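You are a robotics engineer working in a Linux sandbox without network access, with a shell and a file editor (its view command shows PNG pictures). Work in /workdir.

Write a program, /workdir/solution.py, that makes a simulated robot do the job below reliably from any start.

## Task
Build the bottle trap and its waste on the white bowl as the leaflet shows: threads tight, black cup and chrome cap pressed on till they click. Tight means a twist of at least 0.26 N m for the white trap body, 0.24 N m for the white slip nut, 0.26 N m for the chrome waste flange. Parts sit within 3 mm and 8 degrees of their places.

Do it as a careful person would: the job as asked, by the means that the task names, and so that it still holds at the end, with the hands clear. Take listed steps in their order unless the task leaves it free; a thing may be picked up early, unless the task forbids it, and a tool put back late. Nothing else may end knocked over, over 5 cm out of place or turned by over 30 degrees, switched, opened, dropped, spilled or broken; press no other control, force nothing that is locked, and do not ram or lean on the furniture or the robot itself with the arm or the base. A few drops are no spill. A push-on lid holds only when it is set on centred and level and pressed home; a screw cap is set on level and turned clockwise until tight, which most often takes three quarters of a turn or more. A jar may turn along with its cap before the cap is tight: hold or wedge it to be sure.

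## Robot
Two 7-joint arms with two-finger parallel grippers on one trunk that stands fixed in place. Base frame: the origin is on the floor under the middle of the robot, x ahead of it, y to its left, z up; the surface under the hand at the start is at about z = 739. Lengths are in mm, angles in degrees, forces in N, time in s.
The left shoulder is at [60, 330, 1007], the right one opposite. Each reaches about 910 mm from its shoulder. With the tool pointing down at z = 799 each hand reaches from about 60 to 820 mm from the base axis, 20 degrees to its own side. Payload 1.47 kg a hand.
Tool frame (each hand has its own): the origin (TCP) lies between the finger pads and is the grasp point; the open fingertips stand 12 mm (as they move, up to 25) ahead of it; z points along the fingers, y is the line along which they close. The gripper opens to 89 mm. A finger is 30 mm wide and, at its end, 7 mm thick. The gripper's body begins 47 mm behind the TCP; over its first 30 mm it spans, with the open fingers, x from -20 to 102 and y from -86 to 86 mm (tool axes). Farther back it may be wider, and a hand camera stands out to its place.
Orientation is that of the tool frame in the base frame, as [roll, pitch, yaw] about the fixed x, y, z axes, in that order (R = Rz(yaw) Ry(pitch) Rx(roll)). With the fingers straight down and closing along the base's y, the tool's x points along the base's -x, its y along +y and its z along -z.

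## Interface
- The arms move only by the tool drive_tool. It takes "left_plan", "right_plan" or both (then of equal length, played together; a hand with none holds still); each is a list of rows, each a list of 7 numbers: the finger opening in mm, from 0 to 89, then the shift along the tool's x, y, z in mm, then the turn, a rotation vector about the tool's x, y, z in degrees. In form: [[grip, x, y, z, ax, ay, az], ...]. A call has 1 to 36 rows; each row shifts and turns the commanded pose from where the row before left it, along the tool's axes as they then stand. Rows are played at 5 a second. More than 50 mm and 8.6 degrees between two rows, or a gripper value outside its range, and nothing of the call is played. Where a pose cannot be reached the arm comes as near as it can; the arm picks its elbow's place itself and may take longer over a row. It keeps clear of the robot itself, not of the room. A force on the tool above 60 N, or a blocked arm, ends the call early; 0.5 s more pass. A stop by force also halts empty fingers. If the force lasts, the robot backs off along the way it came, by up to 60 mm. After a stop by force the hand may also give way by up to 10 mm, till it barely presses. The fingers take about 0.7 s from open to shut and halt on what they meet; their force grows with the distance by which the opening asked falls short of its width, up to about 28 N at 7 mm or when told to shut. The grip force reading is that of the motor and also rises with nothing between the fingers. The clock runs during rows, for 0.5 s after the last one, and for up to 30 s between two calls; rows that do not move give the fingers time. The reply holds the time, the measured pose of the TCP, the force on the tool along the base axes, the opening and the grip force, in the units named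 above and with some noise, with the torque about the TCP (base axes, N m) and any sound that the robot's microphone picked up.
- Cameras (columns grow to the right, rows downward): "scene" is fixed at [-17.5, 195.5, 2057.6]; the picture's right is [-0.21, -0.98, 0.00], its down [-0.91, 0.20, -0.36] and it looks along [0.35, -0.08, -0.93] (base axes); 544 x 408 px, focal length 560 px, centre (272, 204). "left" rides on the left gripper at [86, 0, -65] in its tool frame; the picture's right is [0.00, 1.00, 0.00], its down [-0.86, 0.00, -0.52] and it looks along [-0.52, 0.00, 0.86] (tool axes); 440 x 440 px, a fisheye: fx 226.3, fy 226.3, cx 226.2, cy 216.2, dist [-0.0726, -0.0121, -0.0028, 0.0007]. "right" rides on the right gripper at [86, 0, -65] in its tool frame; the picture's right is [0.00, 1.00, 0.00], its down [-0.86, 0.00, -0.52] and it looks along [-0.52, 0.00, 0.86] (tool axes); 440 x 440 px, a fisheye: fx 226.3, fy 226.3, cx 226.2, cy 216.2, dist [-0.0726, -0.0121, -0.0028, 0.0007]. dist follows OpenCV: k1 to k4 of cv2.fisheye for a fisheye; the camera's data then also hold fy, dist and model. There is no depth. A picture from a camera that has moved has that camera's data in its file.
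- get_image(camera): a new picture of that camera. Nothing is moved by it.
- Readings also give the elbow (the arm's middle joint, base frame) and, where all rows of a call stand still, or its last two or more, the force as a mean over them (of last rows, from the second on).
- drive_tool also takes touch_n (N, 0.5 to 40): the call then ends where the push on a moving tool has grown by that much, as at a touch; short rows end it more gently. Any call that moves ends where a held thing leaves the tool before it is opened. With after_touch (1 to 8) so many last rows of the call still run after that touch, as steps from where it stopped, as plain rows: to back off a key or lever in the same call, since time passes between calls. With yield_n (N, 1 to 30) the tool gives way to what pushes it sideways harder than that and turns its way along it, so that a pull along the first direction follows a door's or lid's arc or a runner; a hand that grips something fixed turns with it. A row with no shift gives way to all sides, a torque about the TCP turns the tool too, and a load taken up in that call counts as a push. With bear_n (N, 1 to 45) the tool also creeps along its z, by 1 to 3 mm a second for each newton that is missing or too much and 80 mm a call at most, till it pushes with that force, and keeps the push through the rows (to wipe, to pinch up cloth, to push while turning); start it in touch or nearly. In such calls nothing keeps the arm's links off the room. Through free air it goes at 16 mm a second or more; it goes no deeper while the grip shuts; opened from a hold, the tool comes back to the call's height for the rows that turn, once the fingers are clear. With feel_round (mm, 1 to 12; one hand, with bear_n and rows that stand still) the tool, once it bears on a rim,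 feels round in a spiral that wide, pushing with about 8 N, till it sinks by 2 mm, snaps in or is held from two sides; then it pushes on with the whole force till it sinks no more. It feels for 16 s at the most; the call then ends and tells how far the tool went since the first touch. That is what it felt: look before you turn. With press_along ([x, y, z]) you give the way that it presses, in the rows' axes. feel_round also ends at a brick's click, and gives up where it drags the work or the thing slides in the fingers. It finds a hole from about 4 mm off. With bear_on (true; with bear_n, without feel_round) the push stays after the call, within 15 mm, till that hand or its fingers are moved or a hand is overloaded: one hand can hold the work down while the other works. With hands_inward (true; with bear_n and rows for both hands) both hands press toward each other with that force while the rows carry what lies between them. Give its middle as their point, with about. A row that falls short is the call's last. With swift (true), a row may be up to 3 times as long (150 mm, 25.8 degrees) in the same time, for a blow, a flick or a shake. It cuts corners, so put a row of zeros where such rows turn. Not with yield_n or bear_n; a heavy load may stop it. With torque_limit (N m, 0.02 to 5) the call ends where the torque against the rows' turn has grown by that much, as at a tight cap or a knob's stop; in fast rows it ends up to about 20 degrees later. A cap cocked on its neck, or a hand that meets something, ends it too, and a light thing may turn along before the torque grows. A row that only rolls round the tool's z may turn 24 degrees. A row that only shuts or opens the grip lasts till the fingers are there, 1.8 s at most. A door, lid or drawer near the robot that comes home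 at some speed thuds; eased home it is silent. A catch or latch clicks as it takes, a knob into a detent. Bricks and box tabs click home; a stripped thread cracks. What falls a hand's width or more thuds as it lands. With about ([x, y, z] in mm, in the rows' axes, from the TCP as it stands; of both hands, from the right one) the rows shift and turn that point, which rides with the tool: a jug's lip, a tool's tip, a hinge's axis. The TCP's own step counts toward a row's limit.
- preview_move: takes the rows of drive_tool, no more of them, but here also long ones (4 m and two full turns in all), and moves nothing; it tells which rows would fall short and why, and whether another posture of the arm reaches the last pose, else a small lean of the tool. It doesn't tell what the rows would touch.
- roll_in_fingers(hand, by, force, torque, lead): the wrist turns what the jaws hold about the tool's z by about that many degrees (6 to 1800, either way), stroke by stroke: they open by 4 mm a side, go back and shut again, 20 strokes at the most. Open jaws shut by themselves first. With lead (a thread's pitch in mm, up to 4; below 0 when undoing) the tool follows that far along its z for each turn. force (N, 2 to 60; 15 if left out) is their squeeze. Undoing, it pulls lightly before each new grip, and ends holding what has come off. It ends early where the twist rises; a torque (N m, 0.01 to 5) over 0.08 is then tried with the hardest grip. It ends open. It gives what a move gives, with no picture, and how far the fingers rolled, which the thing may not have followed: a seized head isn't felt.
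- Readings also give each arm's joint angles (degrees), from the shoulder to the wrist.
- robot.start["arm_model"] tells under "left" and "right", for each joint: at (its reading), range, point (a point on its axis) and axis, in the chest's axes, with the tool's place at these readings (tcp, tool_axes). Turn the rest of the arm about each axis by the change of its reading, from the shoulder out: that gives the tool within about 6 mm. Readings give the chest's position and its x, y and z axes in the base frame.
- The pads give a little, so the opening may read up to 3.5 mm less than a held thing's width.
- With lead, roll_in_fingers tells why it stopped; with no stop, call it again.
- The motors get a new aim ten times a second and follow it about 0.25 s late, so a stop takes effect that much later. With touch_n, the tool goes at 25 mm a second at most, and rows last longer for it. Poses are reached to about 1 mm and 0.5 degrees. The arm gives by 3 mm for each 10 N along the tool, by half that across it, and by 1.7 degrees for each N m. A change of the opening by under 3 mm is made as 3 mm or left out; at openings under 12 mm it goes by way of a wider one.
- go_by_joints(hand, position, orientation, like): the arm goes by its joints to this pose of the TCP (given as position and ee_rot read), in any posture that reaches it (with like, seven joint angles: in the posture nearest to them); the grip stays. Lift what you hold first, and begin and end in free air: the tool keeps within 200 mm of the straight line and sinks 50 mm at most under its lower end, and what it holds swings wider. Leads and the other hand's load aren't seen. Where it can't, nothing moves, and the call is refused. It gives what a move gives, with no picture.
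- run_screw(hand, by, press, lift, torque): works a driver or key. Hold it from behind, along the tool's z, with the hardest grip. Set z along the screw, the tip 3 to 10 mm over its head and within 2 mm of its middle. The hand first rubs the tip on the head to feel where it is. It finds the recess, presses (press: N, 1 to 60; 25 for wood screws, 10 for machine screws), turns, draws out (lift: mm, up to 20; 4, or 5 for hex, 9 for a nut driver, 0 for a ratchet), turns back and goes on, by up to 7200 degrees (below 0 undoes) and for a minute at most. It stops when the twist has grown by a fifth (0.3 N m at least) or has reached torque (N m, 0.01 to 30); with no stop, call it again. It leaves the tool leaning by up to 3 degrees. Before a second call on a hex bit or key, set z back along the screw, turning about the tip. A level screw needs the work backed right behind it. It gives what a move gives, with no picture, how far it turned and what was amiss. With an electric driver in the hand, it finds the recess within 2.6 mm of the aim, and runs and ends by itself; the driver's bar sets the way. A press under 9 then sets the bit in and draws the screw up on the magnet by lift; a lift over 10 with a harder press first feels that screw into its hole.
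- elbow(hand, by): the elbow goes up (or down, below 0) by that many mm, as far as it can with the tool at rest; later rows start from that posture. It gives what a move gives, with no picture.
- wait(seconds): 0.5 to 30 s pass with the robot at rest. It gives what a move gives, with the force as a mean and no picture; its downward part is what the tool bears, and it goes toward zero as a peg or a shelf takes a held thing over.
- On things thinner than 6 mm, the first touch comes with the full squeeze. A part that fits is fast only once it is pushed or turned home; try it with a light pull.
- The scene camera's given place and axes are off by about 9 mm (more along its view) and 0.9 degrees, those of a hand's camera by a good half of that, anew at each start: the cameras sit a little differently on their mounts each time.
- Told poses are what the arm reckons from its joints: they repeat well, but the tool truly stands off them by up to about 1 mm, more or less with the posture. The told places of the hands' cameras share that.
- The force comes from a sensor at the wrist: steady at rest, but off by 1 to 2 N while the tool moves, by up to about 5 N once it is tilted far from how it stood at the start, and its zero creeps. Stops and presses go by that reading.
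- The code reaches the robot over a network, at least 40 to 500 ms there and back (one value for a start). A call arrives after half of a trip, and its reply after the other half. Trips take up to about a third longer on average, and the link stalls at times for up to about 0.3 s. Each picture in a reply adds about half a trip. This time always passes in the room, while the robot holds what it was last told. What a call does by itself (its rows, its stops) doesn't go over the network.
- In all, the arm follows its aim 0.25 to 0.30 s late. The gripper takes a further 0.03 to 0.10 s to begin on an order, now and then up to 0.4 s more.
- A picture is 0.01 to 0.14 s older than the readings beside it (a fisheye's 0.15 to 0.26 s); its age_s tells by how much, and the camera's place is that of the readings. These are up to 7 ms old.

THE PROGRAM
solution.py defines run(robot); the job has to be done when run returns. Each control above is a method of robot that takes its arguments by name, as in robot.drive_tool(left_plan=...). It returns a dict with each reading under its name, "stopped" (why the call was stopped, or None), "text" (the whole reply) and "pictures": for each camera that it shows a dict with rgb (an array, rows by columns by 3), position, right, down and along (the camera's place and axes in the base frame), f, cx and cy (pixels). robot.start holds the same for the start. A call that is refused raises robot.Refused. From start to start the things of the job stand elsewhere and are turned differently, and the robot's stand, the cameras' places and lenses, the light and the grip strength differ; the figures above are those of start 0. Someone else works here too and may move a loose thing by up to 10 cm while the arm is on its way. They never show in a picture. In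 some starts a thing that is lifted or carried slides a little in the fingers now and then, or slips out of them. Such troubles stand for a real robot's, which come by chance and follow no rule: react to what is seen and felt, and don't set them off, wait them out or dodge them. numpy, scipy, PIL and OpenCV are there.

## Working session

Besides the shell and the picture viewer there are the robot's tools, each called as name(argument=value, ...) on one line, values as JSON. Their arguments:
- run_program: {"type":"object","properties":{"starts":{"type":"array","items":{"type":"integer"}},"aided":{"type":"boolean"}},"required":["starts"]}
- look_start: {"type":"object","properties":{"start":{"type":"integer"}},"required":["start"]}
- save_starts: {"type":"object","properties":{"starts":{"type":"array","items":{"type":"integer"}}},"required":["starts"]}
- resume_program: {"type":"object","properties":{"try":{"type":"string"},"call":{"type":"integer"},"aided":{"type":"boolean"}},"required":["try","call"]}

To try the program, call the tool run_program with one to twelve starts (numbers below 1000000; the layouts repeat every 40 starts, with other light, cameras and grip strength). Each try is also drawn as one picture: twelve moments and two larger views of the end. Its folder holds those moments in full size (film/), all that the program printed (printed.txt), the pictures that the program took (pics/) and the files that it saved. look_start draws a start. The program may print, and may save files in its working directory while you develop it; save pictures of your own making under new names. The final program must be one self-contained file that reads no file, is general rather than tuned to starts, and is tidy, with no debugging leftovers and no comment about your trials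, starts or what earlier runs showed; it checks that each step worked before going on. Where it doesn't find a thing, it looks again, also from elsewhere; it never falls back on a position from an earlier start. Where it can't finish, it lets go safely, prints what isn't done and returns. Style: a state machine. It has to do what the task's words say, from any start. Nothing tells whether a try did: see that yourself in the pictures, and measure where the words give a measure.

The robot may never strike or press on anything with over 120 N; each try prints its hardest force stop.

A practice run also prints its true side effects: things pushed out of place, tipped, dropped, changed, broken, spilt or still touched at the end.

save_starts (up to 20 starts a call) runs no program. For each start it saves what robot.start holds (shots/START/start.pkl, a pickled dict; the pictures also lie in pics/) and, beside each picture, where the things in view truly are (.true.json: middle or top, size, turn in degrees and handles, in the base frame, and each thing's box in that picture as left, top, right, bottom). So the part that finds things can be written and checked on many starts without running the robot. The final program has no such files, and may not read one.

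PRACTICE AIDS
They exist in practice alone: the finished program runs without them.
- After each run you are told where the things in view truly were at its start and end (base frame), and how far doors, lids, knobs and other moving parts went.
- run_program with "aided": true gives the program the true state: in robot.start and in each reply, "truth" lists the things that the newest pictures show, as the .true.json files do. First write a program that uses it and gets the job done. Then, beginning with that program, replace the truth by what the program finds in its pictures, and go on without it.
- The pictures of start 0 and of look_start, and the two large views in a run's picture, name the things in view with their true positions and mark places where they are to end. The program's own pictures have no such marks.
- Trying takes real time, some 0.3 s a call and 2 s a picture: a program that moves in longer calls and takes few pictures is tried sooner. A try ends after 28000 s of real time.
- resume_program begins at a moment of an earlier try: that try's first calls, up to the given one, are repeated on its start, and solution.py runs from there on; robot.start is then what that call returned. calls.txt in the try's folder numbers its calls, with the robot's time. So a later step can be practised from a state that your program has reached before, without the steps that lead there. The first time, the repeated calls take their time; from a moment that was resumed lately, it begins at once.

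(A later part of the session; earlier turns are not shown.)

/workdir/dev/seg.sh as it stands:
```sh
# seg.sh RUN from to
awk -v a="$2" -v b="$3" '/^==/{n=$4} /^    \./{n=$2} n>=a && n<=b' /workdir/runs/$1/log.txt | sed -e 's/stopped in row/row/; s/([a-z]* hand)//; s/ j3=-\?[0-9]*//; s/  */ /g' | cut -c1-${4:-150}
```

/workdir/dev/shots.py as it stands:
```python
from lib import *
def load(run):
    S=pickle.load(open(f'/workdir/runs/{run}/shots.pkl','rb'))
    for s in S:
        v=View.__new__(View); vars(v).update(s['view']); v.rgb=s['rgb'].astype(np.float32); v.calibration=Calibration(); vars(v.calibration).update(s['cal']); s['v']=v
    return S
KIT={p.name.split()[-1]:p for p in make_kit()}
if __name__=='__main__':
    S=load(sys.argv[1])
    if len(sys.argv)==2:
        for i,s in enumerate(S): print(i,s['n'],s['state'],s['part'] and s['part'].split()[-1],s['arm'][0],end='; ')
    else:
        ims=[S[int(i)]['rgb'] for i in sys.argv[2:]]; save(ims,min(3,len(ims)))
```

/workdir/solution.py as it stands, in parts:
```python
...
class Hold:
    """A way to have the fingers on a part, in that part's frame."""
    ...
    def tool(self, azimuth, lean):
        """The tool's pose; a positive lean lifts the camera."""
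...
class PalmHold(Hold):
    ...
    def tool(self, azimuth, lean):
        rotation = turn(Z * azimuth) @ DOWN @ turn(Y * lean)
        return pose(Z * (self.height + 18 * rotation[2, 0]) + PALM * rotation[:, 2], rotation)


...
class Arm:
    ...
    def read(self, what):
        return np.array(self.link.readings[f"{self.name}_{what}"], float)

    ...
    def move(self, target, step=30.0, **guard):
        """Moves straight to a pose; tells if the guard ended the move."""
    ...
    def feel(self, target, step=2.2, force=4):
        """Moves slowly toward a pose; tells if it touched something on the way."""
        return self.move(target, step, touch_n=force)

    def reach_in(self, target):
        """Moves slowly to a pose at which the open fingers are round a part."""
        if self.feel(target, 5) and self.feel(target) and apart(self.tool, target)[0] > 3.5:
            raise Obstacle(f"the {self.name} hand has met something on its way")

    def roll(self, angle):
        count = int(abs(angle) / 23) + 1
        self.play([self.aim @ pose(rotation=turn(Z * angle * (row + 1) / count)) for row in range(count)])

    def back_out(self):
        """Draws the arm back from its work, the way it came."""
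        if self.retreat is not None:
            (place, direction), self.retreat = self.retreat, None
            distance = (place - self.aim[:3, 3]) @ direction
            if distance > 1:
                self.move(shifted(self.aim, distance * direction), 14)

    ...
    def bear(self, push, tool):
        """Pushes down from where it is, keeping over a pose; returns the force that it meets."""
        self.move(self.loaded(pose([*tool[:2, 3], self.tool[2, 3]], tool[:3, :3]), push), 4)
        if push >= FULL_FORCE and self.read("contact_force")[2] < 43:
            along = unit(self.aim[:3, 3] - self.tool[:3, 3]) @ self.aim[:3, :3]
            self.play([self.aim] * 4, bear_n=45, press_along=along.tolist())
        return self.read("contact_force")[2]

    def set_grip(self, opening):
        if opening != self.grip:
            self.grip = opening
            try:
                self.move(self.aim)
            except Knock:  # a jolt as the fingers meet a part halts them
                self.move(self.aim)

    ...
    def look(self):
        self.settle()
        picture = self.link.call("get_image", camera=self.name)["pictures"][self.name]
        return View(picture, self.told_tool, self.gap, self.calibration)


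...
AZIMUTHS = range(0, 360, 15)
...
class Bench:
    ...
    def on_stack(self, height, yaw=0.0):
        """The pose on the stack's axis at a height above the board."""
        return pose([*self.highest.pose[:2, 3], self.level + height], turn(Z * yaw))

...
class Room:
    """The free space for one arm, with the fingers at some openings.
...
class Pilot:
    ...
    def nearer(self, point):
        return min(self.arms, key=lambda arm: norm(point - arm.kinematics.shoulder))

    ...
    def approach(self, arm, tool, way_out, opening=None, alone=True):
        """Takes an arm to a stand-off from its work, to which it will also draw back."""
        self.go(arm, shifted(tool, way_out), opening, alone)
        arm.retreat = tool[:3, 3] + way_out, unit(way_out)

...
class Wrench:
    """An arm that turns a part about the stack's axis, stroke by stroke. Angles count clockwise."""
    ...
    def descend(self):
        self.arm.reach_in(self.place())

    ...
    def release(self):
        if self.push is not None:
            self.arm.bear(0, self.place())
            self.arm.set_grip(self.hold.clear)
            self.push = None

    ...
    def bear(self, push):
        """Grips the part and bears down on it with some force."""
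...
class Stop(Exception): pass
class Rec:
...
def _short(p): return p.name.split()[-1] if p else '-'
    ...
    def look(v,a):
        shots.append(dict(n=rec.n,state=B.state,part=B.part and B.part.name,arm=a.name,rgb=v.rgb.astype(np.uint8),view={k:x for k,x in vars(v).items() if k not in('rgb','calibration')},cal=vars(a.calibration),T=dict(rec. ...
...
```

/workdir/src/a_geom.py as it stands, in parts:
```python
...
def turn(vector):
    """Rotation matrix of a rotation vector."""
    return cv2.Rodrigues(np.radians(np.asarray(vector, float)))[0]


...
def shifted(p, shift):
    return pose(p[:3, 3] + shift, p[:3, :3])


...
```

```bash
cd /workdir/dev; cat mk.sh rs.py; cat wrap.py | cut -c1-200
```

```text
# mk.sh STOP_AT DEV_SETBACKS REAL_LIMIT  (no args: the clean program)
cd /workdir; cat src/*.py > solution.py
if [ -n "$1" ]; then cat dev/wrap.py >> solution.py; echo "STOP_AT,DEV_SETBACKS,REAL_LIMIT=$1,$2,$3" >> solution.py; fi
python3 -m py_compile solution.py && rm -rf __pycache__
# rs.py RUN:CALL[:state] ... : appends the states to resume from to solution.py
from shots import *
import base64,zlib,re,mock
out=[]
for a in sys.argv[1:]:
    run,n,*st=a.split(':'); n=int(n); f=f'/workdir/runs/{run}/snaps.pkl'
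    if os.path.exists(f): s=next(s for s in pickle.load(open(f,'rb')) if s['n']==n and s['state']!='calibrate')
    else:
        S=load(run); m=next(m for l in open(f'/workdir/runs/{run}/log.txt') if (m:=re.match(r'== (\w+) (\S+) (\d+) (\d+)s',l)) and int(m[3])==n)
        nx=next((s for s in S if s['n']>n),S[-1]); M=mock.Mock(int(run.split('start')[1])%40); kit=make_kit(); lv=nx['level']; bd=shifted(M.board,Z*(lv-M.board[2,3]))
        k=list(KIT).index(m[2]); P=[nx['poses'][p.name] for p in kit]; stack=k+(m[1]=='choose')
        if m[1]=='screw' and k==2:
            last=[s for s in S if s['n']<n][-1]; P[2]=pose([*P[1][:2,3],lv+52],turn(Z*last['T'][kit[2].name]['yaw']))
        s=dict(state=m[1],n=n,t=int(m[4]),bench=dict(level=lv,board=bd,leaflet=M.leaf,peg=apply(bd,PEG)),stack=stack,parts=[(p,0.) for p in P],
          arms=[dict(cal=[s for s in S if s['arm']==h][-1]['cal'],aim=None,grip=None,retreat=None,load=None) for h in HANDS],arm=HANDS.index([s for s in S if s['n']<=n][-1]['arm']),part=k,
          own=dict(setbacks=0,attempts=0,surveys=0,is_on_stack=m[1]!='choose'),clicks=0,dest=None)
    if st: s['state']=st[0]
    out.append(s); print(run,s['state'],s['t'])
open('/workdir/solution.py','a').write('import base64,zlib\nRESUME=pickle.loads(zlib.decompress(base64.b64decode(%r)))\n'%base64.b64encode(zlib.compress(pickle.dumps(out))))


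# ================= DEV WRAPPER =================
import os,re,sys,time,pickle,traceback
np.set_printoptions(precision=1,suppress=True,linewidth=200)
_STD=('time_s','left_','right_','chest','left joints','right joints')
class Stop(Exception): pass
class Rec:
    def __init__(s,robot):
        s.r=robot; s.Refused=robot.Refused; s.start=robot.start; s.T={}; s.n=0; s.t=0; s.t0=time.time()
        for t in robot.start.get('truth') or []: s.T[t['name']]=t
    def __getattr__(s,k):
        def f(**kw):
            if time.time()-s.t0>REAL_LIMIT: raise Stop('real time')
            r=getattr(s.r,k)(**kw); s.n+=1; s.t=r.get('time_s',s.t)
            for t in r.get('truth') or []: s.T[t['name']]=t
            ex=[l[:100] for l in r['text'].split('\n') if not l.startswith(_STD) and l!='taken' and 'stops so far' not in l]
            h=kw.get('hand') or ('left' if 'left_plan' in kw else 'right' if 'right_plan' in kw else None)
            if h:
                rows=kw.get(h+'_plan'); g=lambda w:np.array(r[h+'_'+w]); fr=sys._getframe(2); names=[]
                while fr and len(names)<2:
                    if fr.f_code.co_name not in('play','move','_swing','swing_to','w','feel','<lambda>'): names.append(fr.f_code.co_name)
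                    fr=fr.f_back
                print('    .',s.n,'%.0fs'%s.t,h[0],'<'.join(names),len(rows) if rows else 'J',g('position'),'F',g('contact_force'),'Tz %.2f'%g('wrist_torque')[2],'g',r[h+'_finger_gap'],'' if rows else
            elif ex and k!='wait' or any('heard' in e for e in ex): print('    .',s.n,k,ex)
            return r
        return f
def _short(p): return p.name.split()[-1] if p else '-'
def snapshot(B,state,rec):
    import copy
    k=B.bench.kit; ix=lambda p:p and k.index(p); d=B.destination
    return copy.deepcopy(dict(state=state,n=rec.n,t=rec.t,bench={a:getattr(B.bench,a) for a in('level','board','leaflet','peg')},stack=len(B.bench.stack),parts=[(p.pose,p.turned) for p in k],
      arms=[dict(cal=vars(a.calibration),aim=a.aim,grip=a.grip,retreat=a.retreat,load=a.load and dict(vars(a.load),part=ix(a.load.part),hold=a.load.part.holds.index(a.load.hold))) for a in B.pilot.arm
      arm=B.pilot.arms.index(B.arm),part=ix(B.part),own={a:getattr(B,a) for a in('setbacks','attempts','surveys','is_on_stack')},clicks=B.link.clicks,dest=d and (d[0].name,*d[1:])))
def restore(B,s,rec):
    k=B.bench.kit; vars(B.bench).update(s['bench']); B.bench.stack=k[:s['stack']]; vars(B).update(s['own']); rec.n=s['n']; rec.t=s['t']
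    for p,(w,t) in zip(k,s['parts']): p.pose,p.turned=w,t
    for a,d in zip(B.pilot.arms,s['arms']):
        vars(a.calibration).update(d['cal']); a.aim=a.tool if d['aim'] is None else d['aim']; a.grip=a.gap if d['grip'] is None else d['grip']; a.retreat=d['retreat']; l=d['load']
        a.load=l and Load(**dict(l,part=k[l['part']],hold=k[l['part']].holds[l['hold']]))
    B.arm=B.pilot.arms[s['arm']]; B.part=s['part'] and k[s['part']]; B.link.clicks=s['clicks']; B.pilot.variety=.5*B.setbacks
    if s['dest']: B.destination=Destination(State[s['dest'][0]],*s['dest'][1:])
    B.calibrate=lambda:(EXPERIMENT(B,rec),State[s['state'].upper()])[1]
RESUME=[]
def EXPERIMENT(B,rec): pass
def run(robot):
    out=sys.stdout; sys.stdout=open('log.txt','w',buffering=1); rec=Rec(robot); B=Builder(rec); notes=[]; shots=[]; snaps=[]; G=globals()
    if robot.start['time_s']>0: restore(B,min(RESUME,key=lambda s:abs(s['t']-robot.start['time_s'])),rec)
    def tru(p,W=None):
        t=rec.T.get(p.name); b=rec.T.get('white trap bowl')
        if not t: return ''
        s='true '+str(t['centre'])+' z%.0f yaw%.0f t%d'%(t['foot_top_z'][0]-B.bench.level,t['yaw'],t['tilt'])
        if W is not None: s+=' err '+str(apply(W,p.shape.middle+X*14*(p is B.body))-t['centre'])+' t%.1f yaw%.0f'%(tilt_of(W),heading(W[:3,0]))
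        if p in(B.body,B.nut) and b: s+=' bowl yaw%.0f t%d body yaw%.0f'%(b['yaw'],b['tilt'],rec.T[B.body.name]['yaw'])
        return s
    def spy(owner,name,say):
        f=owner[name] if isinstance(owner,dict) else getattr(owner,name)
        def w(*a,**k):
            r=f(*a,**k)
            try: say(r,*a)
            except Exception as e: print('   spyerr',name,e)
            return r
        owner.__setitem__(name,w) if isinstance(owner,dict) else setattr(owner,name,w)
    def look(v,a):
        shots.append(dict(n=rec.n,state=B.state,part=B.part and B.part.name,arm=a.name,rgb=v.rgb.astype(np.uint8),view={k:x for k,x in vars(v).items() if k not in('rgb','calibration')},cal=vars(a.cali
    spy(Arm,'look',look)
    def fit(r,p,*a):
        fr=sys._getframe(2); c=fr.f_code.co_name
        if c=='<genexpr>': c=fr.f_back.f_code.co_name
        if c in('see_load','is_at','find_on_stack','see_outlet'): print('   fit',c,_short(p),'%.2f'%r[0],'moved',r[1][:3,3]-a[1][:3,3],tru(p,r[1]))
    spy(G,'rated_fit',fit)
    spy(G,'refine',lambda r,p,*a:sys._getframe(2).f_code.co_name!='sightings' and print('   refine',_short(p),'%.2f'%r[0],tru(p,r[1])))
    spy(G,'fit_pose',lambda r,sh,v,g,*a:sys._getframe(2).f_code.co_name in('set_on','see_stack') and print('   support %.2f'%r[1],r[0][:3,3]-g[:3,3],tru(B.bench.highest,r[0])))
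    spy(G,'fit_mount',lambda r,b,v,*a:print('   mount %.2f'%r[0],v[0].calibration.mount[:3,3],turn_vector(v[0].calibration.mount),tru(b,pose(r[1]))))
    spy(G,'find_board',lambda r,*a:print('   board',r[:3,3],heading(r[:3,0]),rec.T.get('trap parts board')))
    spy(G,'find_leaflet',lambda r,*a:print('   leaflet',r.mean(0),heading(r[-1]-r[28]),norm(r[-1]-r[28]),rec.T.get('trap leaflet')))
    spy(G,'find_parts',lambda r,parts,*a:[print('   found' if p in r else '   MISSING',_short(p),tru(p,r.get(p)) or p in r and (r[p][:3,3],tilt_of(r[p]))) for p in parts])
    spy(G,'find_outlet',lambda r,*a:print('   outlet %.2f yaw %.0f'%r,tru(B.body)))
    spy(Wrench,'__init__',lambda r,w,*a:print('   wrench',w.arm.name,w.lean,w.low,w.high))
    spy(Wrench,'twist',lambda r,w:print('   twist %.2f turned %.0f'%(r,w.part.turned)))
    spy(B,'press_home',lambda r,p,*a:print('   pressed',_short(p),'%.1f'%r,'clicks',B.link.clicks))
    for st in State:
        def w(name=st.name.lower(),f=getattr(B,st.name.lower())):
            snaps.append(snapshot(B,name,rec)); B.state=name; print('==',name,_short(B.part),rec.n,'%.0fs'%rec.t,'real %.0f'%(time.time()-rec.t0))
            if name=='choose' and len(B.bench.stack)>=STOP_AT: raise Stop('stop at')
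            try: r=f()
            except Setback as e:
                notes.append(f'{name}({_short(B.part)})@{rec.n}: {e}'[:150])
                if len(notes)>=DEV_SETBACKS: print(e); raise Stop('setbacks')
                raise
            if name=='grasp' and B.arm.load: l=B.arm.load; print('   load',B.arm.name,'lean %.0f'%(angle_between(l.grasp[:3,2],-Z)*np.sign(l.grasp[2,0])),r)
            return r
        setattr(B,st.name.lower(),w)
    end='END'
    try: B.run()
    except Stop as e: end=str(e)
    except Exception: traceback.print_exc(file=sys.stdout); end='CRASH '+traceback.format_exc()[-300:]
    pickle.dump(shots,open('shots.pkl','wb')); pickle.dump(snaps,open('snaps.pkl','wb'))
    msg=f'{end} built {len(B.bench.stack)-1} t={rec.t:.0f} real={time.time()-rec.t0:.0f} '+' | '.join(notes); print('RESULT',msg); sys.stdout=out; print(msg)
```

```bash
cd /workdir/dev; grep -n 'def turned\|def upright\|def wrap\|^import\|^from' -A0 ../src/a_geom.py; sh mk.sh 12 1 2000; python3 rs.py 055_start3032:728 055_start3029:664; cat >> ../solution.py <<'EOF'
def EXPERIMENT(B,rec):
    def show(tag):
        a=B.arm; a.look()
        print('EXP',tag,'F',a.read('contact_force'),' '.join('%s z%.1f y%.0f t%d;'%(_short(p),t['foot_top_z'][0]-B.bench.level,t['yaw'],t['tilt']) for p in B.bench.kit if (t:=rec.T.get(p.name))),file=sys.__stdout__)
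    if B.part.name.endswith('flange'):
        w=Wrench(B.pilot,B.part); B.arm=w.arm; show('start'); w.descend(); w.turn(40); show('turned 40'); w.turn(-40); show('back')
        t=w.arm.aim
        for h in (3,6): w.arm.move(shifted(t,Z*h),2); show('lift %d'%h)
        w.arm.move(t,2); show('down'); w.release(); w.arm.back_out(); show('end')
        raise Stop('exp')
    global PECKS
    PECKS=PECKS[:5]
    low=B.lower
    def lower():
        try: low()
        except Setback:
            a=B.arm; show('stuck'); t=a.aim
            for f in (10,15,22):
                a.bear(f,t); print('EXP bear',f,a.tool[2,3],a.read('contact_force'),file=sys.__stdout__)
            a.bear(0,t); show('pushed')
            a.roll(20); show('rolled'); a.feel(shifted(a.aim,-Z*22),force=7); show('felt')
            raise Stop('exp')
        show('not stuck'); raise Stop('exp')
    B.lower=lower
EOF
```

```text
7:import itertools
8:from dataclasses import dataclass
9:from enum import Enum, auto
10:from functools import partial
11:from typing import NamedTuple
--
13:import cv2
14:import numpy as np
15:from scipy.optimize import linear_sum_assignment
16:from scipy.spatial import cKDTree
17:from scipy.spatial.transform import Rotation
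--
67:def wrap(angle):
--
89:def turned(p, rotation, about):
--
98:def upright(p):
055_start3032 aim_outlet 1214.0
055_start3029 set_on 1137.2
```

resume_program(try="055_start3029", call=664, aided=true)

```text
start 3029: the program ran to its end; ended at 1170 s after 28 calls; force stops 0; side effects: tr basket is still touched; picture: runs/056_start3029/film.png
truly, at the start (base frame, mm): green bowl seal middle [339.0, 40.0, 746.0], turned 179.0 degrees; grey inlet pipe middle [256.0, 174.0, 780.0], turned 90.0 degrees; blue cone washer middle [419.0, 255.0, 746.0], turned 115.0 degrees; yellow basin gasket middle [523.0, -23.0, 747.0], turned -90.0 degrees; teal hair catcher middle [444.0, -109.0, 763.0], turned -89.0 degrees; white trap body middle [485.0, 407.0, 763.0], turned 159.0 degrees; white slip nut middle [440.0, -13.0, 751.0], turned -114.0 degrees; black waste cup middle [535.0, -208.0, 764.0], turned -122.0 degrees; chrome waste flange middle [353.0, -43.0, 757.0], turned -86.0 degrees; chrome waste cap middle [379.0, -146.0, 751.0], turned 15.0 degrees; white trap bowl middle [476.0, 75.0, 769.0], turned -86.0 degrees; trap parts board middle [432.0, 72.0, 745.0], turned -86.0 degrees; trap leaflet middle [752.0, 66.0, 865.0], turned -86.0 degrees
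truly, at the end (base frame, mm): grey inlet pipe middle [476.0, 75.0, 887.0], turned 76.0 degrees; yellow basin gasket middle [476.0, 75.0, 964.0], turned -99.0 degrees; teal hair catcher middle [475.0, 76.0, 969.0], turned -77.0 degrees; white trap body middle [477.0, 61.0, 827.0], turned -88.0 degrees; white slip nut middle [476.0, 75.0, 869.0], turned -92.0 degrees; black waste cup middle [476.0, 76.0, 939.0], turned -122.0 degrees; chrome waste flange middle [476.0, 76.0, 959.0], turned -159.0 degrees; chrome waste cap middle [379.0, -146.0, 751.0], turned 15.0 degrees; white trap bowl middle [476.0, 75.0, 769.0], turned -80.0 degrees; trap parts board middle [432.0, 73.0, 745.0], turned -86.0 degrees; trap leaflet middle [752.0, 66.0, 865.0], turned -86.0 degrees
EXP stuck F [1.2 0.9 1. ] bowl z-2.0 y-80 t0; seal z48.0 y168 t0; body z42.0 y-88 t0; pipe z96.0 y75 t0; washer z123.0 y54 t0; nut z116.0 y-92 t0; cup z173.0 y-122 t0; gasket z215.0 y-100 t0; flange z200.0 y-159 t0; catcher z223.0 y-57 t0; cap z-2.0 y15 t0;
EXP bear 10 1022.0 [1.5 1.  8.8]
EXP bear 15 1021.4 [ 1.8  0.9 13.3]
EXP bear 22 1006.9 [1.7 0.5 1. ]
EXP pushed F [1.4 0.5 0.9] bowl z-2.0 y-80 t0; seal z48.0 y168 t0; body z42.0 y-88 t0; pipe z96.0 y76 t1; washer z123.0 y54 t0; nut z116.0 y-92 t0; cup z173.0 y-122 t1; gasket z215.0 y-99 t1; flange z200.0 y-159 t1; catcher z207.0 y-57 t2; cap z-2.0 y15 t0;
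EXP rolled F [1.1 0.8 0.9] bowl z-2.0 y-80 t0; seal z48.0 y168 t0; body z42.0 y-88 t0; pipe z96.0 y76 t1; washer z123.0 y54 t0; nut z116.0 y-92 t0; cup z173.0 y-122 t1; gasket z215.0 y-99 t1; flange z200.0 y-159 t1; catcher z207.0 y-77 t2; cap z-2.0 y15 t0;
EXP felt F [1.4 0.3 1.9] bowl z-2.0 y-80 t0; seal z48.0 y168 t0; body z42.0 y-88 t0; pipe z96.0 y76 t0; washer z123.0 y54 t0; nut z116.0 y-92 t0; cup z173.0 y-122 t0; gasket z215.0 y-99 t0; flange z200.0 y-159 t0; catcher z203.0 y-77 t2; cap z-2.0 y15 t0;
exp built 8 t=1170 real=100
```

resume_program(try="055_start3032", call=728, aided=true)

```text
start 3032: the program ran to its end; ended at 1243 s after 25 calls; force stops 0; side effects: none; picture: runs/057_start3032/film.png
truly, at the start (base frame, mm): green bowl seal middle [294.0, -8.0, 745.0], turned -98.0 degrees; grey inlet pipe middle [317.0, 97.0, 788.0], turned -137.0 degrees; blue cone washer middle [378.0, 258.0, 745.0], turned -109.0 degrees; yellow basin gasket middle [312.0, -406.0, 737.0], turned 103.0 degrees; teal hair catcher middle [303.0, -285.0, 763.0], turned -108.0 degrees; white trap body middle [526.0, 280.0, 764.0], turned -38.0 degrees; white slip nut middle [240.0, -134.0, 748.0], turned -104.0 degrees; black waste cup middle [500.0, -120.0, 764.0], turned 65.0 degrees; chrome waste flange middle [393.0, -174.0, 757.0], turned -13.0 degrees; chrome waste cap middle [412.0, -284.0, 750.0], turned 99.0 degrees; white trap bowl middle [448.0, -19.0, 769.0], turned -91.0 degrees; trap parts board middle [403.0, -19.0, 744.0], turned -91.0 degrees; trap leaflet middle [721.0, -38.0, 864.0], turned -85.0 degrees
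truly, at the end (base frame, mm): green bowl seal middle [448.0, -21.0, 795.0], turned -158.0 degrees; grey inlet pipe middle [448.0, -21.0, 886.0], turned 75.0 degrees; blue cone washer middle [448.0, -22.0, 870.0], turned 103.0 degrees; yellow basin gasket middle [447.0, -21.0, 963.0], turned 133.0 degrees; teal hair catcher middle [303.0, -286.0, 763.0], turned -108.0 degrees; white trap body middle [447.0, -35.0, 827.0], turned -95.0 degrees; white slip nut middle [448.0, -22.0, 869.0], turned -11.0 degrees; black waste cup middle [448.0, -21.0, 939.0], turned 98.0 degrees; chrome waste flange middle [448.0, -21.0, 959.0], turned -52.0 degrees; chrome waste cap middle [412.0, -286.0, 750.0], turned 98.0 degrees; white trap bowl middle [448.0, -21.0, 769.0], turned -168.0 degrees; trap parts board middle [403.0, -20.0, 744.0], turned -91.0 degrees; trap leaflet middle [721.0, -38.0, 864.0], turned -85.0 degrees
EXP start F [0.8 0.6 0.1] bowl z-0.0 y-168 t0; seal z50.0 y-158 t0; body z44.0 y-95 t0; pipe z98.0 y76 t0; washer z125.0 y103 t0; nut z118.0 y-11 t0; cup z175.0 y98 t0; gasket z217.0 y133 t0; flange z202.0 y-52 t0; catcher z-0.0 y-108 t0; cap z-0.0 y98 t0;
EXP turned 40 F [0.8 0.4 2.8] bowl z-0.0 y-168 t0; seal z50.0 y-159 t0; body z44.0 y-96 t0; pipe z98.0 y35 t0; washer z125.0 y103 t0; nut z118.0 y-12 t0; cup z175.0 y58 t0; gasket z217.0 y93 t0; flange z202.0 y-93 t0; catcher z-0.0 y-108 t0; cap z-0.0 y98 t0;
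EXP back F [0.5 0.4 2.8] bowl z-0.0 y-168 t0; seal z50.0 y-159 t0; body z44.0 y-95 t0; pipe z98.0 y75 t0; washer z125.0 y103 t0; nut z118.0 y-11 t0; cup z175.0 y98 t0; gasket z217.0 y133 t0; flange z202.0 y-53 t0; catcher z-0.0 y-108 t0; cap z-0.0 y98 t0;
EXP lift 3 F [ 0.7  0.2 -1.4] bowl z-0.0 y-168 t0; seal z50.0 y-158 t0; body z44.0 y-95 t0; pipe z99.0 y75 t0; washer z125.0 y103 t0; nut z118.0 y-11 t0; cup z176.0 y98 t0; gasket z218.0 y133 t0; flange z203.0 y-52 t0; catcher z-0.0 y-108 t0; cap z-0.0 y98 t0;
EXP lift 6 F [ 0.8  0.7 -1.4] bowl z-0.0 y-168 t0; seal z50.0 y-158 t0; body z44.0 y-95 t0; pipe z104.0 y75 t0; washer z125.0 y103 t0; nut z118.0 y-11 t0; cup z181.0 y98 t0; gasket z223.0 y133 t0; flange z208.0 y-53 t0; catcher z-0.0 y-108 t0; cap z-0.0 y98 t0;
EXP down F [ 1.   0.3 -1.4] bowl z-0.0 y-168 t0; seal z50.0 y-158 t0; body z44.0 y-95 t0; pipe z98.0 y75 t0; washer z125.0 y103 t0; nut z118.0 y-11 t0; cup z175.0 y98 t0; gasket z217.0 y133 t0; flange z202.0 y-53 t0; catcher z-0.0 y-108 t0; cap z-0.0 y98 t0;
EXP end F [ 0.9  0.6 -0.5] bowl z-0.0 y-168 t0; seal z50.0 y-158 t0; body z44.0 y-95 t0; pipe z98.0 y75 t0; washer z125.0 y103 t0; nut z118.0 y-11 t0; cup z175.0 y98 t0; gasket z217.0 y133 t0; flange z202.0 y-52 t0; catcher z-0.0 y-108 t0; cap z-0.0 y98 t0;
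exp built 7 t=1243 real=72
```

```bash
cd /workdir/dev; cat > t60.py <<'EOF'
import pickle,glob,sys,numpy as np
for f in sorted(sum((glob.glob(f'/workdir/runs/{g}/shots.pkl') for g in sys.argv[1:]),[])):
    S=pickle.load(open(f,'rb')); out={}; 
    for s in S:
        T=s.get('T') or {}
        if s['state']=='check' and 'grey inlet pipe' in T and 'white trap body' in T:
            p=s['part'].split()[-1]
            if p in('seal','body'): continue
            out.setdefault(p,[]).append(((T['grey inlet pipe']['yaw']-T['white trap body']['yaw']),T['white trap body']['yaw'],T['grey inlet pipe']['tilt']))
    if 'flange' in out and 'pipe' in out:
        r0=out['pipe'][-1][0]; w=lambda a:(a+180)%360-180
        print(f.split('/')[3],' '.join('%s %d/%d/%d'%(p[:3],w(v[-1][0]-r0),v[-1][1],v[-1][2]) for p,v in out.items() if p!='pipe'))
EOF
timeout 560 python3 t60.py '024_*' '039_*' '04[0-7]_*' '05[0-4]_*' | head -100
```

```text
024_start1 was 0/-60/2 nut 0/-89/1 cup -1/-89/0 gas -1/-89/0 fla -3/-90/0 cat -3/-90/0 cap -3/-90/0
024_start22 was 0/74/0 nut 1/-85/0 cup 0/-85/0 gas 0/-85/0 fla 0/-85/0 cat 0/-85/0 cap 0/-85/0
024_start36 was 0/76/0 nut 0/-85/0 cup 0/-86/0 gas 0/-86/0 fla 1/-87/0 cat 1/-87/0 cap 1/-87/0
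039_start1018 was -1/-60/0 nut -1/-95/0 cup -1/-95/0 gas -1/-95/0 fla -2/-96/0 cat -2/-96/0 cap -2/-96/0
039_start1022 was 0/60/0 nut 0/-84/0 cup 0/-84/0 gas 0/-84/0 fla -5/-85/0 cat -5/-85/0 cap -5/-85/0
039_start1024 was 0/91/0 nut 0/-88/0 cup 0/-88/0 gas 0/-88/0 fla -1/-87/0 cat -1/-87/0 cap -1/-87/0
039_start1028 was 0/91/0 nut 0/-95/0 cup 0/-95/0 gas 0/-95/0 fla 0/-96/0 cat 0/-96/0 cap 0/-96/0
039_start1030 was 1/75/0 nut 1/-96/0 cup 1/-95/0 gas 1/-95/0 fla 1/-96/0 cat 1/-96/0 cap 1/-96/0
039_start1031 was 0/89/0 nut 0/-83/0 cup -1/-83/0 gas -1/-83/0 fla 0/-84/0 cat 0/-84/0 cap 0/-84/0
039_start1032 was 1/46/0 nut 0/-90/0 cup 0/-90/0 gas 0/-90/0 fla 0/-91/0 cat 0/-91/0 cap 1/-91/0
039_start1033 was 0/60/0 nut 0/-93/0 cup 0/-93/0 gas 0/-93/0 fla 0/-93/0 cat 0/-93/0 cap 0/-93/0
039_start1042 was 0/75/0 nut 0/-85/0 cup 0/-85/0 gas -1/-85/0 fla 0/-85/0 cat 0/-85/0 cap 0/-85/0
039_start1043 was 1/-89/0 nut 0/-84/0 cup 1/-84/0 gas 1/-84/0 fla 1/-84/0 cat 0/-84/0 cap 0/-84/0
039_start1045 was 0/-60/0 nut 0/-85/0 cup 0/-85/0 gas 0/-85/0 fla -3/-87/0 cat -3/-86/0 cap -3/-86/0
040_start1007 was 0/-45/0 nut 0/-93/0 cup 0/-93/0 gas 0/-93/0 fla 0/-93/0 cat 0/-93/0 cap 0/-93/0
040_start1010 was 0/-60/0 nut 0/-95/0 cup 0/-95/0 gas 0/-95/0 fla 2/-95/0 cat 2/-95/0 cap 2/-95/0
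040_start1011 was 0/90/0 nut 0/-96/0 cup 0/-96/0 gas 0/-96/0 fla -1/-96/0 cat -1/-96/0 cap -1/-96/0
040_start1012 was 0/61/0 nut 0/-97/0 cup -1/-96/0 gas -1/-96/0 fla -2/-97/0 cat -2/-97/0 cap -2/-97/0
040_start1014 was 0/75/0 nut 0/-90/0 cup 0/-90/0 gas 0/-90/0 fla 4/-91/0 cat 4/-91/0 cap 4/-91/0
040_start1016 was 0/-90/0 nut 0/-90/0 cup 0/-91/0 gas -19/-94/0 fla -20/-94/0 cat -20/-94/0 cap -20/-94/0
040_start1034 was 0/75/0 nut 0/-89/0 cup 0/-89/0 gas 0/-89/0 fla 0/-89/0 cat -1/-89/0 cap -1/-89/0
040_start1036 was -1/75/0 nut 0/-84/0 cup 0/-84/0 gas 0/-84/0 fla -9/-84/0 cat -9/-84/0 cap -9/-84/0
040_start1037 was 1/62/1 nut -1/-93/1 cup -1/-93/0 gas -1/-93/0 fla -1/-94/0 cat -1/-94/0 cap -1/-94/0
040_start1039 was 0/-60/0 nut 0/-92/0 cup 0/-92/0 gas 0/-92/0 fla 1/-90/0 cat 2/-91/0 cap 2/-91/0
044_start1020 was 0/-75/0 nut 1/-97/0 cup 1/-97/0 gas 1/-97/0 fla -6/-97/0 cat -6/-97/0 cap -5/-98/0
044_start1021 was 0/-60/0 nut -1/-91/0 cup -1/-91/0 gas -1/-91/0 fla -1/-91/0 cat -1/-91/0 cap -1/-91/0
044_start1023 was 0/-59/0 nut 0/-89/0 cup 0/-89/0 gas 0/-89/0 fla 0/-89/0 cat 0/-89/0 cap 0/-89/0
044_start1025 was 0/-60/0 nut -1/-83/0 cup 0/-83/0 gas 0/-83/0 fla 1/-83/0 cat 1/-83/0 cap 1/-83/0
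044_start1026 was 0/76/0 nut 1/-88/0 cup 0/-87/0 gas 0/-87/0 fla 0/-87/0 cat 0/-87/0 cap 0/-87/0
044_start1027 was 0/-60/0 nut 0/-88/0 cup 0/-88/0 gas 0/-88/0 fla 1/-89/0 cat 1/-89/0 cap 0/-88/0
044_start1038 was 0/-75/0 nut 0/-93/1 cup 0/-93/1 gas 0/-93/1 fla 0/-93/0 cat 0/-93/0 cap 0/-93/0
044_start1049 was -1/46/0 nut 0/-91/0 cup 0/-91/0 gas 0/-91/0 fla 0/-92/0 cat 0/-92/0 cap -1/-91/0
044_start1057 was 0/60/0 nut 0/-92/0 cup 0/-92/0 gas 0/-92/0 fla -1/-93/0 cat -1/-93/0 cap -1/-93/0
044_start1059 was 0/-60/0 nut 0/-86/0 cup 0/-86/0 gas 0/-86/0 fla 1/-87/0 cat 1/-87/0 cap 1/-86/0
051_start2024 was 1/105/0 nut 0/-85/0 cup 0/-85/0 gas 0/-85/0 fla 0/-85/0 cat 0/-85/0 cap 0/-85/0
051_start2032 was 1/45/0 nut 1/-91/0 cup 1/-91/0 gas 1/-91/0 fla 1/-91/0 cat 2/-91/0 cap 2/-91/0
051_start2034 was 0/75/0 nut 0/-86/0 cup 0/-86/0 gas 0/-86/0 fla 0/-87/0 cat -1/-87/0 cap -1/-87/0
051_start2035 was 0/-89/1 nut 0/-88/1 cup 0/-88/1 gas 0/-88/1 fla -1/-88/0 cat -1/-88/0
051_start2037 was 0/60/0 nut -1/-94/0 cup -1/-94/0 gas -1/-94/0 fla -2/-94/0 cat -2/-94/0 cap -2/-94/0
```

```bash
cd /workdir/dev; cat > exp_pull.py <<'EOF'
def pull_test(B,rec):
    pipe=B.bench.kit[3]
    if pipe not in B.bench.stack: return
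    top=B.bench.stack[-1]
    if B.cup in B.bench.stack: part,hold=B.cup,Hold(26,48.2,74,depth=10)
    else: part,hold=pipe,pipe.holds[0]
    if len(B.bench.stack)>8: part,hold=B.bench.kit[8],B.bench.kit[8].twist
    a=B.pilot.nearer(B.bowl.middle)
    def show(tag):
        a.look()
        print('EXP',_short(top),tag,'Fz',a.read('contact_force')[2],' '.join('%s z%.0f y%.0f;'%(_short(p),t['foot_top_z'][0]-B.bench.level,t['yaw']) for p in (B.body,pipe,B.cup) if (t:=rec.T.get(p.name))),file=sys.__stdout__)
    room=Room(B.bench,a,(hold.clear,),B.bench.stack); way=Z*60
    tool=B.pilot.choose('test',room,[B.bench.on_stack(part.home)@hold.tool(az,0) for az in AZIMUTHS],way)
    B.pilot.approach(a,tool,way,hold.clear); a.reach_in(tool); show('start'); a.set_grip(0); t=a.aim
    a.roll(15); show('turn'); a.roll(-15)
    a.move(shifted(t,Z*5),2); show('lift'); a.move(t,2); a.set_grip(hold.clear); a.back_out()
def EXPERIMENT(B,rec):
    ch=B.choose
    def choose():
        if len(B.bench.stack) in TEST_AT and len(B.bench.stack) not in done: done.append(len(B.bench.stack)); pull_test(B,rec)
        return ch()
    done=[]; B.choose=choose
EOF
sh mk.sh 9 6 3000; python3 rs.py 055_start3032:319; cat exp_pull.py >> ../solution.py; echo 'TEST_AT=(4,6,7,9)' >> ../solution.py
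```

```text
055_start3032 choose 542.5
```

resume_program(try="055_start3032", call=319, aided=true)

```text
start 3032: the program ran to its end; ended at 1110 s after 339 calls; force stops 0; side effects: none; picture: runs/058_start3032/film.png
truly, at the start (base frame, mm): green bowl seal middle [294.0, -8.0, 745.0], turned -98.0 degrees; grey inlet pipe middle [317.0, 97.0, 788.0], turned -137.0 degrees; blue cone washer middle [378.0, 258.0, 745.0], turned -109.0 degrees; yellow basin gasket middle [312.0, -406.0, 737.0], turned 103.0 degrees; teal hair catcher middle [303.0, -285.0, 763.0], turned -108.0 degrees; white trap body middle [526.0, 280.0, 764.0], turned -38.0 degrees; white slip nut middle [240.0, -134.0, 748.0], turned -104.0 degrees; black waste cup middle [500.0, -120.0, 764.0], turned 65.0 degrees; chrome waste flange middle [393.0, -174.0, 757.0], turned -13.0 degrees; chrome waste cap middle [412.0, -284.0, 750.0], turned 99.0 degrees; white trap bowl middle [448.0, -19.0, 769.0], turned -91.0 degrees; trap parts board middle [403.0, -19.0, 744.0], turned -91.0 degrees; trap leaflet middle [721.0, -38.0, 864.0], turned -85.0 degrees
truly, at the end (base frame, mm): green bowl seal middle [447.0, -21.0, 795.0], turned -155.0 degrees; grey inlet pipe middle [447.0, -21.0, 886.0], turned 77.0 degrees; blue cone washer middle [447.0, -21.0, 870.0], turned 107.0 degrees; yellow basin gasket middle [448.0, -21.0, 963.0], turned 137.0 degrees; teal hair catcher middle [303.0, -286.0, 763.0], turned -108.0 degrees; white trap body middle [447.0, -35.0, 827.0], turned -92.0 degrees; white slip nut middle [447.0, -21.0, 869.0], turned 35.0 degrees; black waste cup middle [447.0, -21.0, 939.0], turned 101.0 degrees; chrome waste flange middle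 [447.0, -21.0, 959.0], turned -48.0 degrees; chrome waste cap middle [412.0, -285.0, 750.0], turned 98.0 degrees; white trap bowl middle [447.0, -21.0, 769.0], turned -164.0 degrees; trap parts board middle [403.0, -20.0, 744.0], turned -91.0 degrees; trap leaflet middle [721.0, -38.0, 864.0], turned -85.0 degrees
EXP pipe start Fz 0.0 body z44 y45; pipe z98 y-137; cup z-0 y65;
EXP pipe turn Fz -0.5 body z44 y30; pipe z98 y-152; cup z-0 y65;
EXP pipe lift Fz -1.4 body z49 y45; pipe z103 y-137; cup z-0 y65;
EXP nut start Fz -0.2 body z44 y-91; pipe z98 y86; cup z-0 y65;
EXP nut turn Fz -0.7 body z44 y-106; pipe z98 y71; cup z-0 y65;
EXP nut lift Fz -1.5 body z48 y-91; pipe z102 y86; cup z-0 y65;
EXP cup start Fz -0.6 body z44 y-91; pipe z98 y86; cup z175 y110;
EXP cup turn Fz -0.7 body z44 y-106; pipe z98 y71; cup z175 y95;
EXP cup lift Fz -2.4 body z48 y-91; pipe z102 y86; cup z179 y110;
EXP flange start Fz -0.1 body z44 y-92; pipe z98 y78; cup z175 y102;
EXP flange turn Fz 0.1 body z44 y-92; pipe z98 y63; cup z175 y87;
EXP flange lift Fz -1.5 body z44 y-92; pipe z103 y78; cup z180 y102;
stop at built 8 t=1110 real=1165
```

```bash
cd /workdir/dev; grep '^==' ../runs/058_start3032/log.txt | tail -14 | cut -c1-60 | tr '\n' ';'; wc -l ../runs/058_start3032/calls.txt; awk '/== set_on gasket/{f=1} /== choose gasket/{f=0} f' ../runs/040_start1016/log.txt | sed 's/  */ /g' | cut -c1-170 | head -50
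```

```text
== press cup 504 851s real 547;== check cup 514 866s real 575;== choose cup 536 893s real 616;== locate gasket 536 893s real 616;== grasp gasket 543 905s real 625;== set_on gasket 553 918s real 634;== check gasket 562 933s real 652;== choose gasket 569 943s real 661;== locate flange 569 943s real 661;== grasp flange 576 955s real 672;== set_on flange 585 968s real 688;== screw flange 594 983s real 710;== check flange 636 1081s real 1121;== choose flange 658 1110s real 1165;658 ../runs/058_start3032/calls.txt
== set_on gasket 503 901s real 1635
 . 504 903s r go<approach 3 [ 523.4 -197.1 904.3] F [-0.2 0.3 -0.1] Tz -0.01 g 18.4 j3=1
 . 505 905s r go<approach J [ 545.9 7.8 1093.7] F [-0.1 0.4 -0.1] Tz -0.01 g 18.4 dq1 j3=1
 . 506 907s r go<approach 5 [ 546.2 7.5 1014.4] F [-0.2 0.6 0.2] Tz -0.01 g 18.4 j3=1
 fit see_load gasket 0.91 moved [ 0.3 0.1 -0. ] true [546.0, 7.0, 991.0] z237 yaw173 t0 err [1. 0.1 1.3] t0.1 yaw-120
 fit see_load gasket 0.91 moved [ 0.2 0.1 -0.1] true [546.0, 7.0, 991.0] z237 yaw173 t0 err [0.9 0.1 1.2] t0.1 yaw-120
 fit see_load gasket 0.91 moved [ 0.3 0.1 -0.1] true [546.0, 7.0, 991.0] z237 yaw173 t0 err [1. 0.1 1.2] t0.2 yaw-120
 support 0.83 [-0.1 -0.1 0. ] true [546.0, 7.0, 946.0] z174 yaw132 t0 err [0.2 0. 0.8] t0.0 yaw0
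 . 509 910s r set_on<run 3 [ 544.7 7.4 1001.2] F [-0.3 0.6 -0.1] Tz 0.00 g 18.4 j3=1
 . 510 912s r lower<set_on 6 [544.7 7.1 993.6] F [0. 0.7 0.7] Tz 0.00 g 18.4 j3=1 stopped in row 6 (right hand): TOUCH
 . 511 913s r set_grip<let_go 1 [544.7 7.6 993.1] F [-0.1 0.9 -0.2] Tz -0.01 g 0.0 j3=1
 . 512 914s r back_out<let_go 3 [ 544.8 7.5 1027.6] F [-0.4 0.7 0.1] Tz -0.01 g 0.0 j3=2
== check gasket 512 914s real 1654
 . 513 915s r go<look_at 1 [ 545.9 7.4 1030.7] F [-0.4 0.7 0. ] Tz -0.01 g 0.0 j3=2
 . 516 919s r go<look_at J [ 545.4 7.4 1031.7] F [-0.2 0.7 0.1] Tz -0.01 g 0.0 dq2 j3=2
 fit find_on_stack gasket 0.92 moved [-0.7 0.7 -0.1] true [545.0, 7.0, 971.0] z216 yaw164 t0 err [ 0.5 0.7 -0. ] t0.6 yaw-0
```

```bash
cd /workdir/dev; awk '/== set_on flange/{f=1} /== check flange/{f=0} f' ../runs/058_start3032/log.txt | sed 's/  */ /g; s/ j3=-\?[0-9]*//' | cut -c1-130 | head -80; python3 - <<'EOF'
import pickle
S=pickle.load(open('/workdir/runs/058_start3032/shots.pkl','rb'))
print(S[-1]['T']['grey inlet pipe'])
EOF
```

```text
== set_on flange 585 968s real 688
 . 586 970s r go<approach 3 [ 392.5 -175.3 913.5] F [ 0.4 0.5 -1.5] Tz -0.01 g 58.0
 . 587 972s r go<approach J [ 447.2 -20.9 1109.9] F [ 0.7 0.5 -1.3] Tz -0.01 g 58.0 dq8
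 . 588 974s r go<approach 5 [ 446.9 -21.4 1030. ] F [ 0.7 0.3 -1. ] Tz 0.00 g 58.0
 fit see_load flange 0.80 moved [ 0.6 0.7 -0. ] true [447.0, -21.0, 1001.0] z244 yaw2 t0 err [0.5 0.3 0. ] t0.5 yaw15
 fit see_load flange 0.82 moved [1.1 1.3 0.7] true [447.0, -21.0, 1001.0] z244 yaw2 t0 err [0.9 0.7 0.7] t1.1 yaw15
 fit see_load flange 0.81 moved [1.1 1.2 0.7] true [447.0, -21.0, 1001.0] z244 yaw2 t0 err [0.9 0.7 0.7] t1.1 yaw15
 support 0.90 [ 0.2 0.1 -0. ] true [447.0, -21.0, 963.0] z217 yaw147 t0 err [ 0.2 0. -0. ] t0.0 yaw0
 . 591 977s r set_on<run 3 [ 446.7 -21.4 1017. ] F [ 0.8 0.6 -1.1] Tz 0.00 g 58.0
 . 592 980s r lower<set_on 13 [447.3 -21. 994.2] F [0.6 0.6 0.3] Tz 0.01 g 58.0 stopped in row 13 (right hand): TOUCH
 . 593 982s r set_grip<let_go 1 [447.4 -20.9 994.2] F [1. 0.5 0.1] Tz 0.01 g 72.0
 . 594 983s r back_out<let_go 3 [ 446.9 -21.4 1028.7] F [ 0.8 0.4 -0.7] Tz -0.01 g 72.0
== screw flange 594 983s real 710
 . 595 985s r set_grip<go 1 [ 447. -21.3 1028.9] F [ 0.7 0.5 -0.3] Tz -0.01 g 69.2
 . 596 988s r go<approach J [ 447.5 -21.5 1029.8] F [ 0.8 0.2 -0.6] Tz 0.01 g 69.2 dq13
 wrench right 0 -285.38644084415114 2.613559155848833
 . 597 990s l set_grip<go 1 [ 359.9 439.9 1086.8] F [0. 0.5 0.1] Tz -0.01 g 70.0
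 . 598 992s l go<approach J [488.3 20.3 948.8] F [-0.1 0. -0.5] Tz 0.03 g 70.0 dq2
 . 599 995s l reach_in<screw_held 10 [455.3 -12.2 938.5] F [ 0. -0.1 -0.3] Tz 0.00 g 70.0
 . 600 996s l set_grip<screw_held 1 [455.7 -11.9 938.5] F [ 0.6 0. -0.5] Tz 0.00 g 47.6
 . 601 999s r reach_in<descend 7 [447.1 -21.1 996.6] F [ 0.9 0.6 -0.2] Tz 0.01 g 69.2
 twist 0.01 turned 0
 . 602 1000s r set_grip<bear 1 [447.3 -20.6 996.8] F [0.6 0.6 0.2] Tz -0.01 g 58.0
 . 603 1001s r bear<turn 1 [447.2 -20.6 996.7] F [0.6 0.4 5.4] Tz 0.00 g 58.0
 . 604 1011s r turn<run_on 36 [447.3 -21.1 995.4] F [-0.2 1. 5. ] Tz 0.04 g 58.0
 . 605 1012s r bear<release 2 [447.2 -21.1 995.5] F [0.6 0.6 0. ] Tz 0.00 g 58.0
 . 606 1013s r set_grip<release 1 [447.3 -21.2 995.8] F [ 0.9 0.4 -0.3] Tz 0.00 g 70.0
 . 607 1017s r roll<go_round 13 [447.4 -20.9 995.9] F [ 0.7 0.4 -0.3] Tz 0.00 g 70.0
 twist -0.01 turned 288
 . 608 1018s r set_grip<bear 1 [447.5 -21.1 996. ] F [ 0.8 0.4 -0.2] Tz 0.00 g 58.0
 . 609 1020s r bear<turn 2 [447.5 -21. 995.9] F [1.2 0. 5.1] Tz 0.01 g 58.0
 . 610 1030s r turn<run_on 36 [447.2 -21. 994.1] F [0.6 1. 5.2] Tz 0.05 g 57.5
 . 611 1031s r bear<release 2 [447.1 -20.9 994.2] F [1. 1. 0.1] Tz 0.04 g 57.5
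 . 612 1032s r set_grip<release 1 [447.1 -21. 994.2] F [ 1. 0.4 -0.2] Tz 0.00 g 70.0
 . 613 1035s r roll<go_round 13 [447.6 -21.4 994.4] F [ 1.1 0.4 -0.1] Tz 0.01 g 70.0
 twist 0.01 turned 576
 . 614 1037s r set_grip<bear 1 [447.4 -21.2 994.6] F [ 1.1 0.6 -0.1] Tz 0.00 g 57.3
 . 615 1038s r bear<turn 2 [447.4 -20.8 994.5] F [1. 0.1 5.3] Tz -0.03 g 57.3
 . 616 1046s r turn<run_on 36 [447.3 -20.9 992.7] F [0.4 1.1 5. ] Tz 0.02 g 57.3
 . 617 1047s r bear<release 2 [447.3 -21. 992.8] F [-0.2 1.2 0.5] Tz -0.02 g 57.3
 . 618 1048s r set_grip<release 1 [447.3 -21.1 992.8] F [ 0.8 -0.1 -0.3] Tz -0.01 g 70.4
 . 619 1052s r roll<go_round 13 [447.6 -21.2 993.2] F [ 0.9 0.3 -0.1] Tz 0.00 g 70.4
 twist -0.01 turned 864
 . 620 1053s r set_grip<bear 1 [447.8 -20.9 993.3] F [ 0.7 0.2 -0.4] Tz 0.05 g 57.3
 . 621 1054s r bear<turn 2 [447.6 -21. 993.2] F [1.4 0.6 5.2] Tz 0.02 g 57.3
 . 622 1061s r turn<run_on 25 [446.4 -20.9 991.9] F [-0.2 0.9 5.4] Tz 0.06 g 57.3
 . 623 1067s r turn<run_on 36 [447. -20.5 991.2] F [ 0.7 0. -0.4] Tz 0.02 g 57.5 stopped in row 26 (right hand): the torque grew b
 . 624 1068s r bear<turn 1 [446.9 -20.7 991.1] F [0.6 1.5 3.5] Tz 0.00 g 57.5
 . 625 1068s r turn<nip 1 [446.7 -20.7 991.1] F [0.8 1.5 4.1] Tz 0.05 g 57.5
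 twist 0.05 turned 1122
 . 626 1069s r turn<nip 1 [446.9 -20.6 991. ] F [0. 1. 4.1] Tz 0.02 g 57.5
 twist 0.02 turned 1125
 . 627 1070s r turn<nip 1 [447.2 -20.3 991. ] F [0.7 1. 4.1] Tz 0.16 g 57.5
 twist 0.16 turned 1128
 . 628 1071s r turn<nip 1 [446.9 -20.4 991.1] F [0.6 1. 4. ] Tz 0.27 g 57.5
 twist 0.27 turned 1130
 . 629 1072s r turn<nip 1 [446.5 -20.6 991. ] F [1. 1. 4.4] Tz 0.40 g 57.5
 twist 0.40 turned 1131
 . 630 1073s r turn<nip 1 [446.8 -20.3 991. ] F [0.5 0.5 3.7] Tz 0.54 g 57.5
 twist 0.54 turned 1133
 . 631 1074s r bear<release 1 [446.8 -20.5 991.1] F [-0.2 1.6 0.2] Tz 0.55 g 57.5
 . 632 1075s r set_grip<release 1 [447.3 -21.6 991.2] F [ 0.9 0.3 -0.2] Tz 0.00 g 69.6
 . 633 1076s l set_grip<screw_held 1 [455.6 -12.1 938.4] F [-0.1 -0.3 -0.4] Tz -0.01 g 70.0
 . 634 1078s l back_out<go 4 [488.8 21.6 948.5] F [ 0. -0.3 -0.4] Tz -0.01 g 70.0
 . 635 1079s l go<park 1 [503.3 34.7 952. ] F [ 0.2 -0.2 -0.7] Tz -0.03 g 70.0
 . 636 1081s l go<park J [ 359.7 440.6 1087. ] F [0.1 0.5 0.6] Tz -0.01 g 70.0 dq1
{'name': 'grey inlet pipe', 'centre': [447.0, -21.0, 892.0], 'size': [32.0, 32.0, 95.0], 'yaw': 78.0, 'tilt': 0, 'foot_top_z': [844.0, 939.0]}
```

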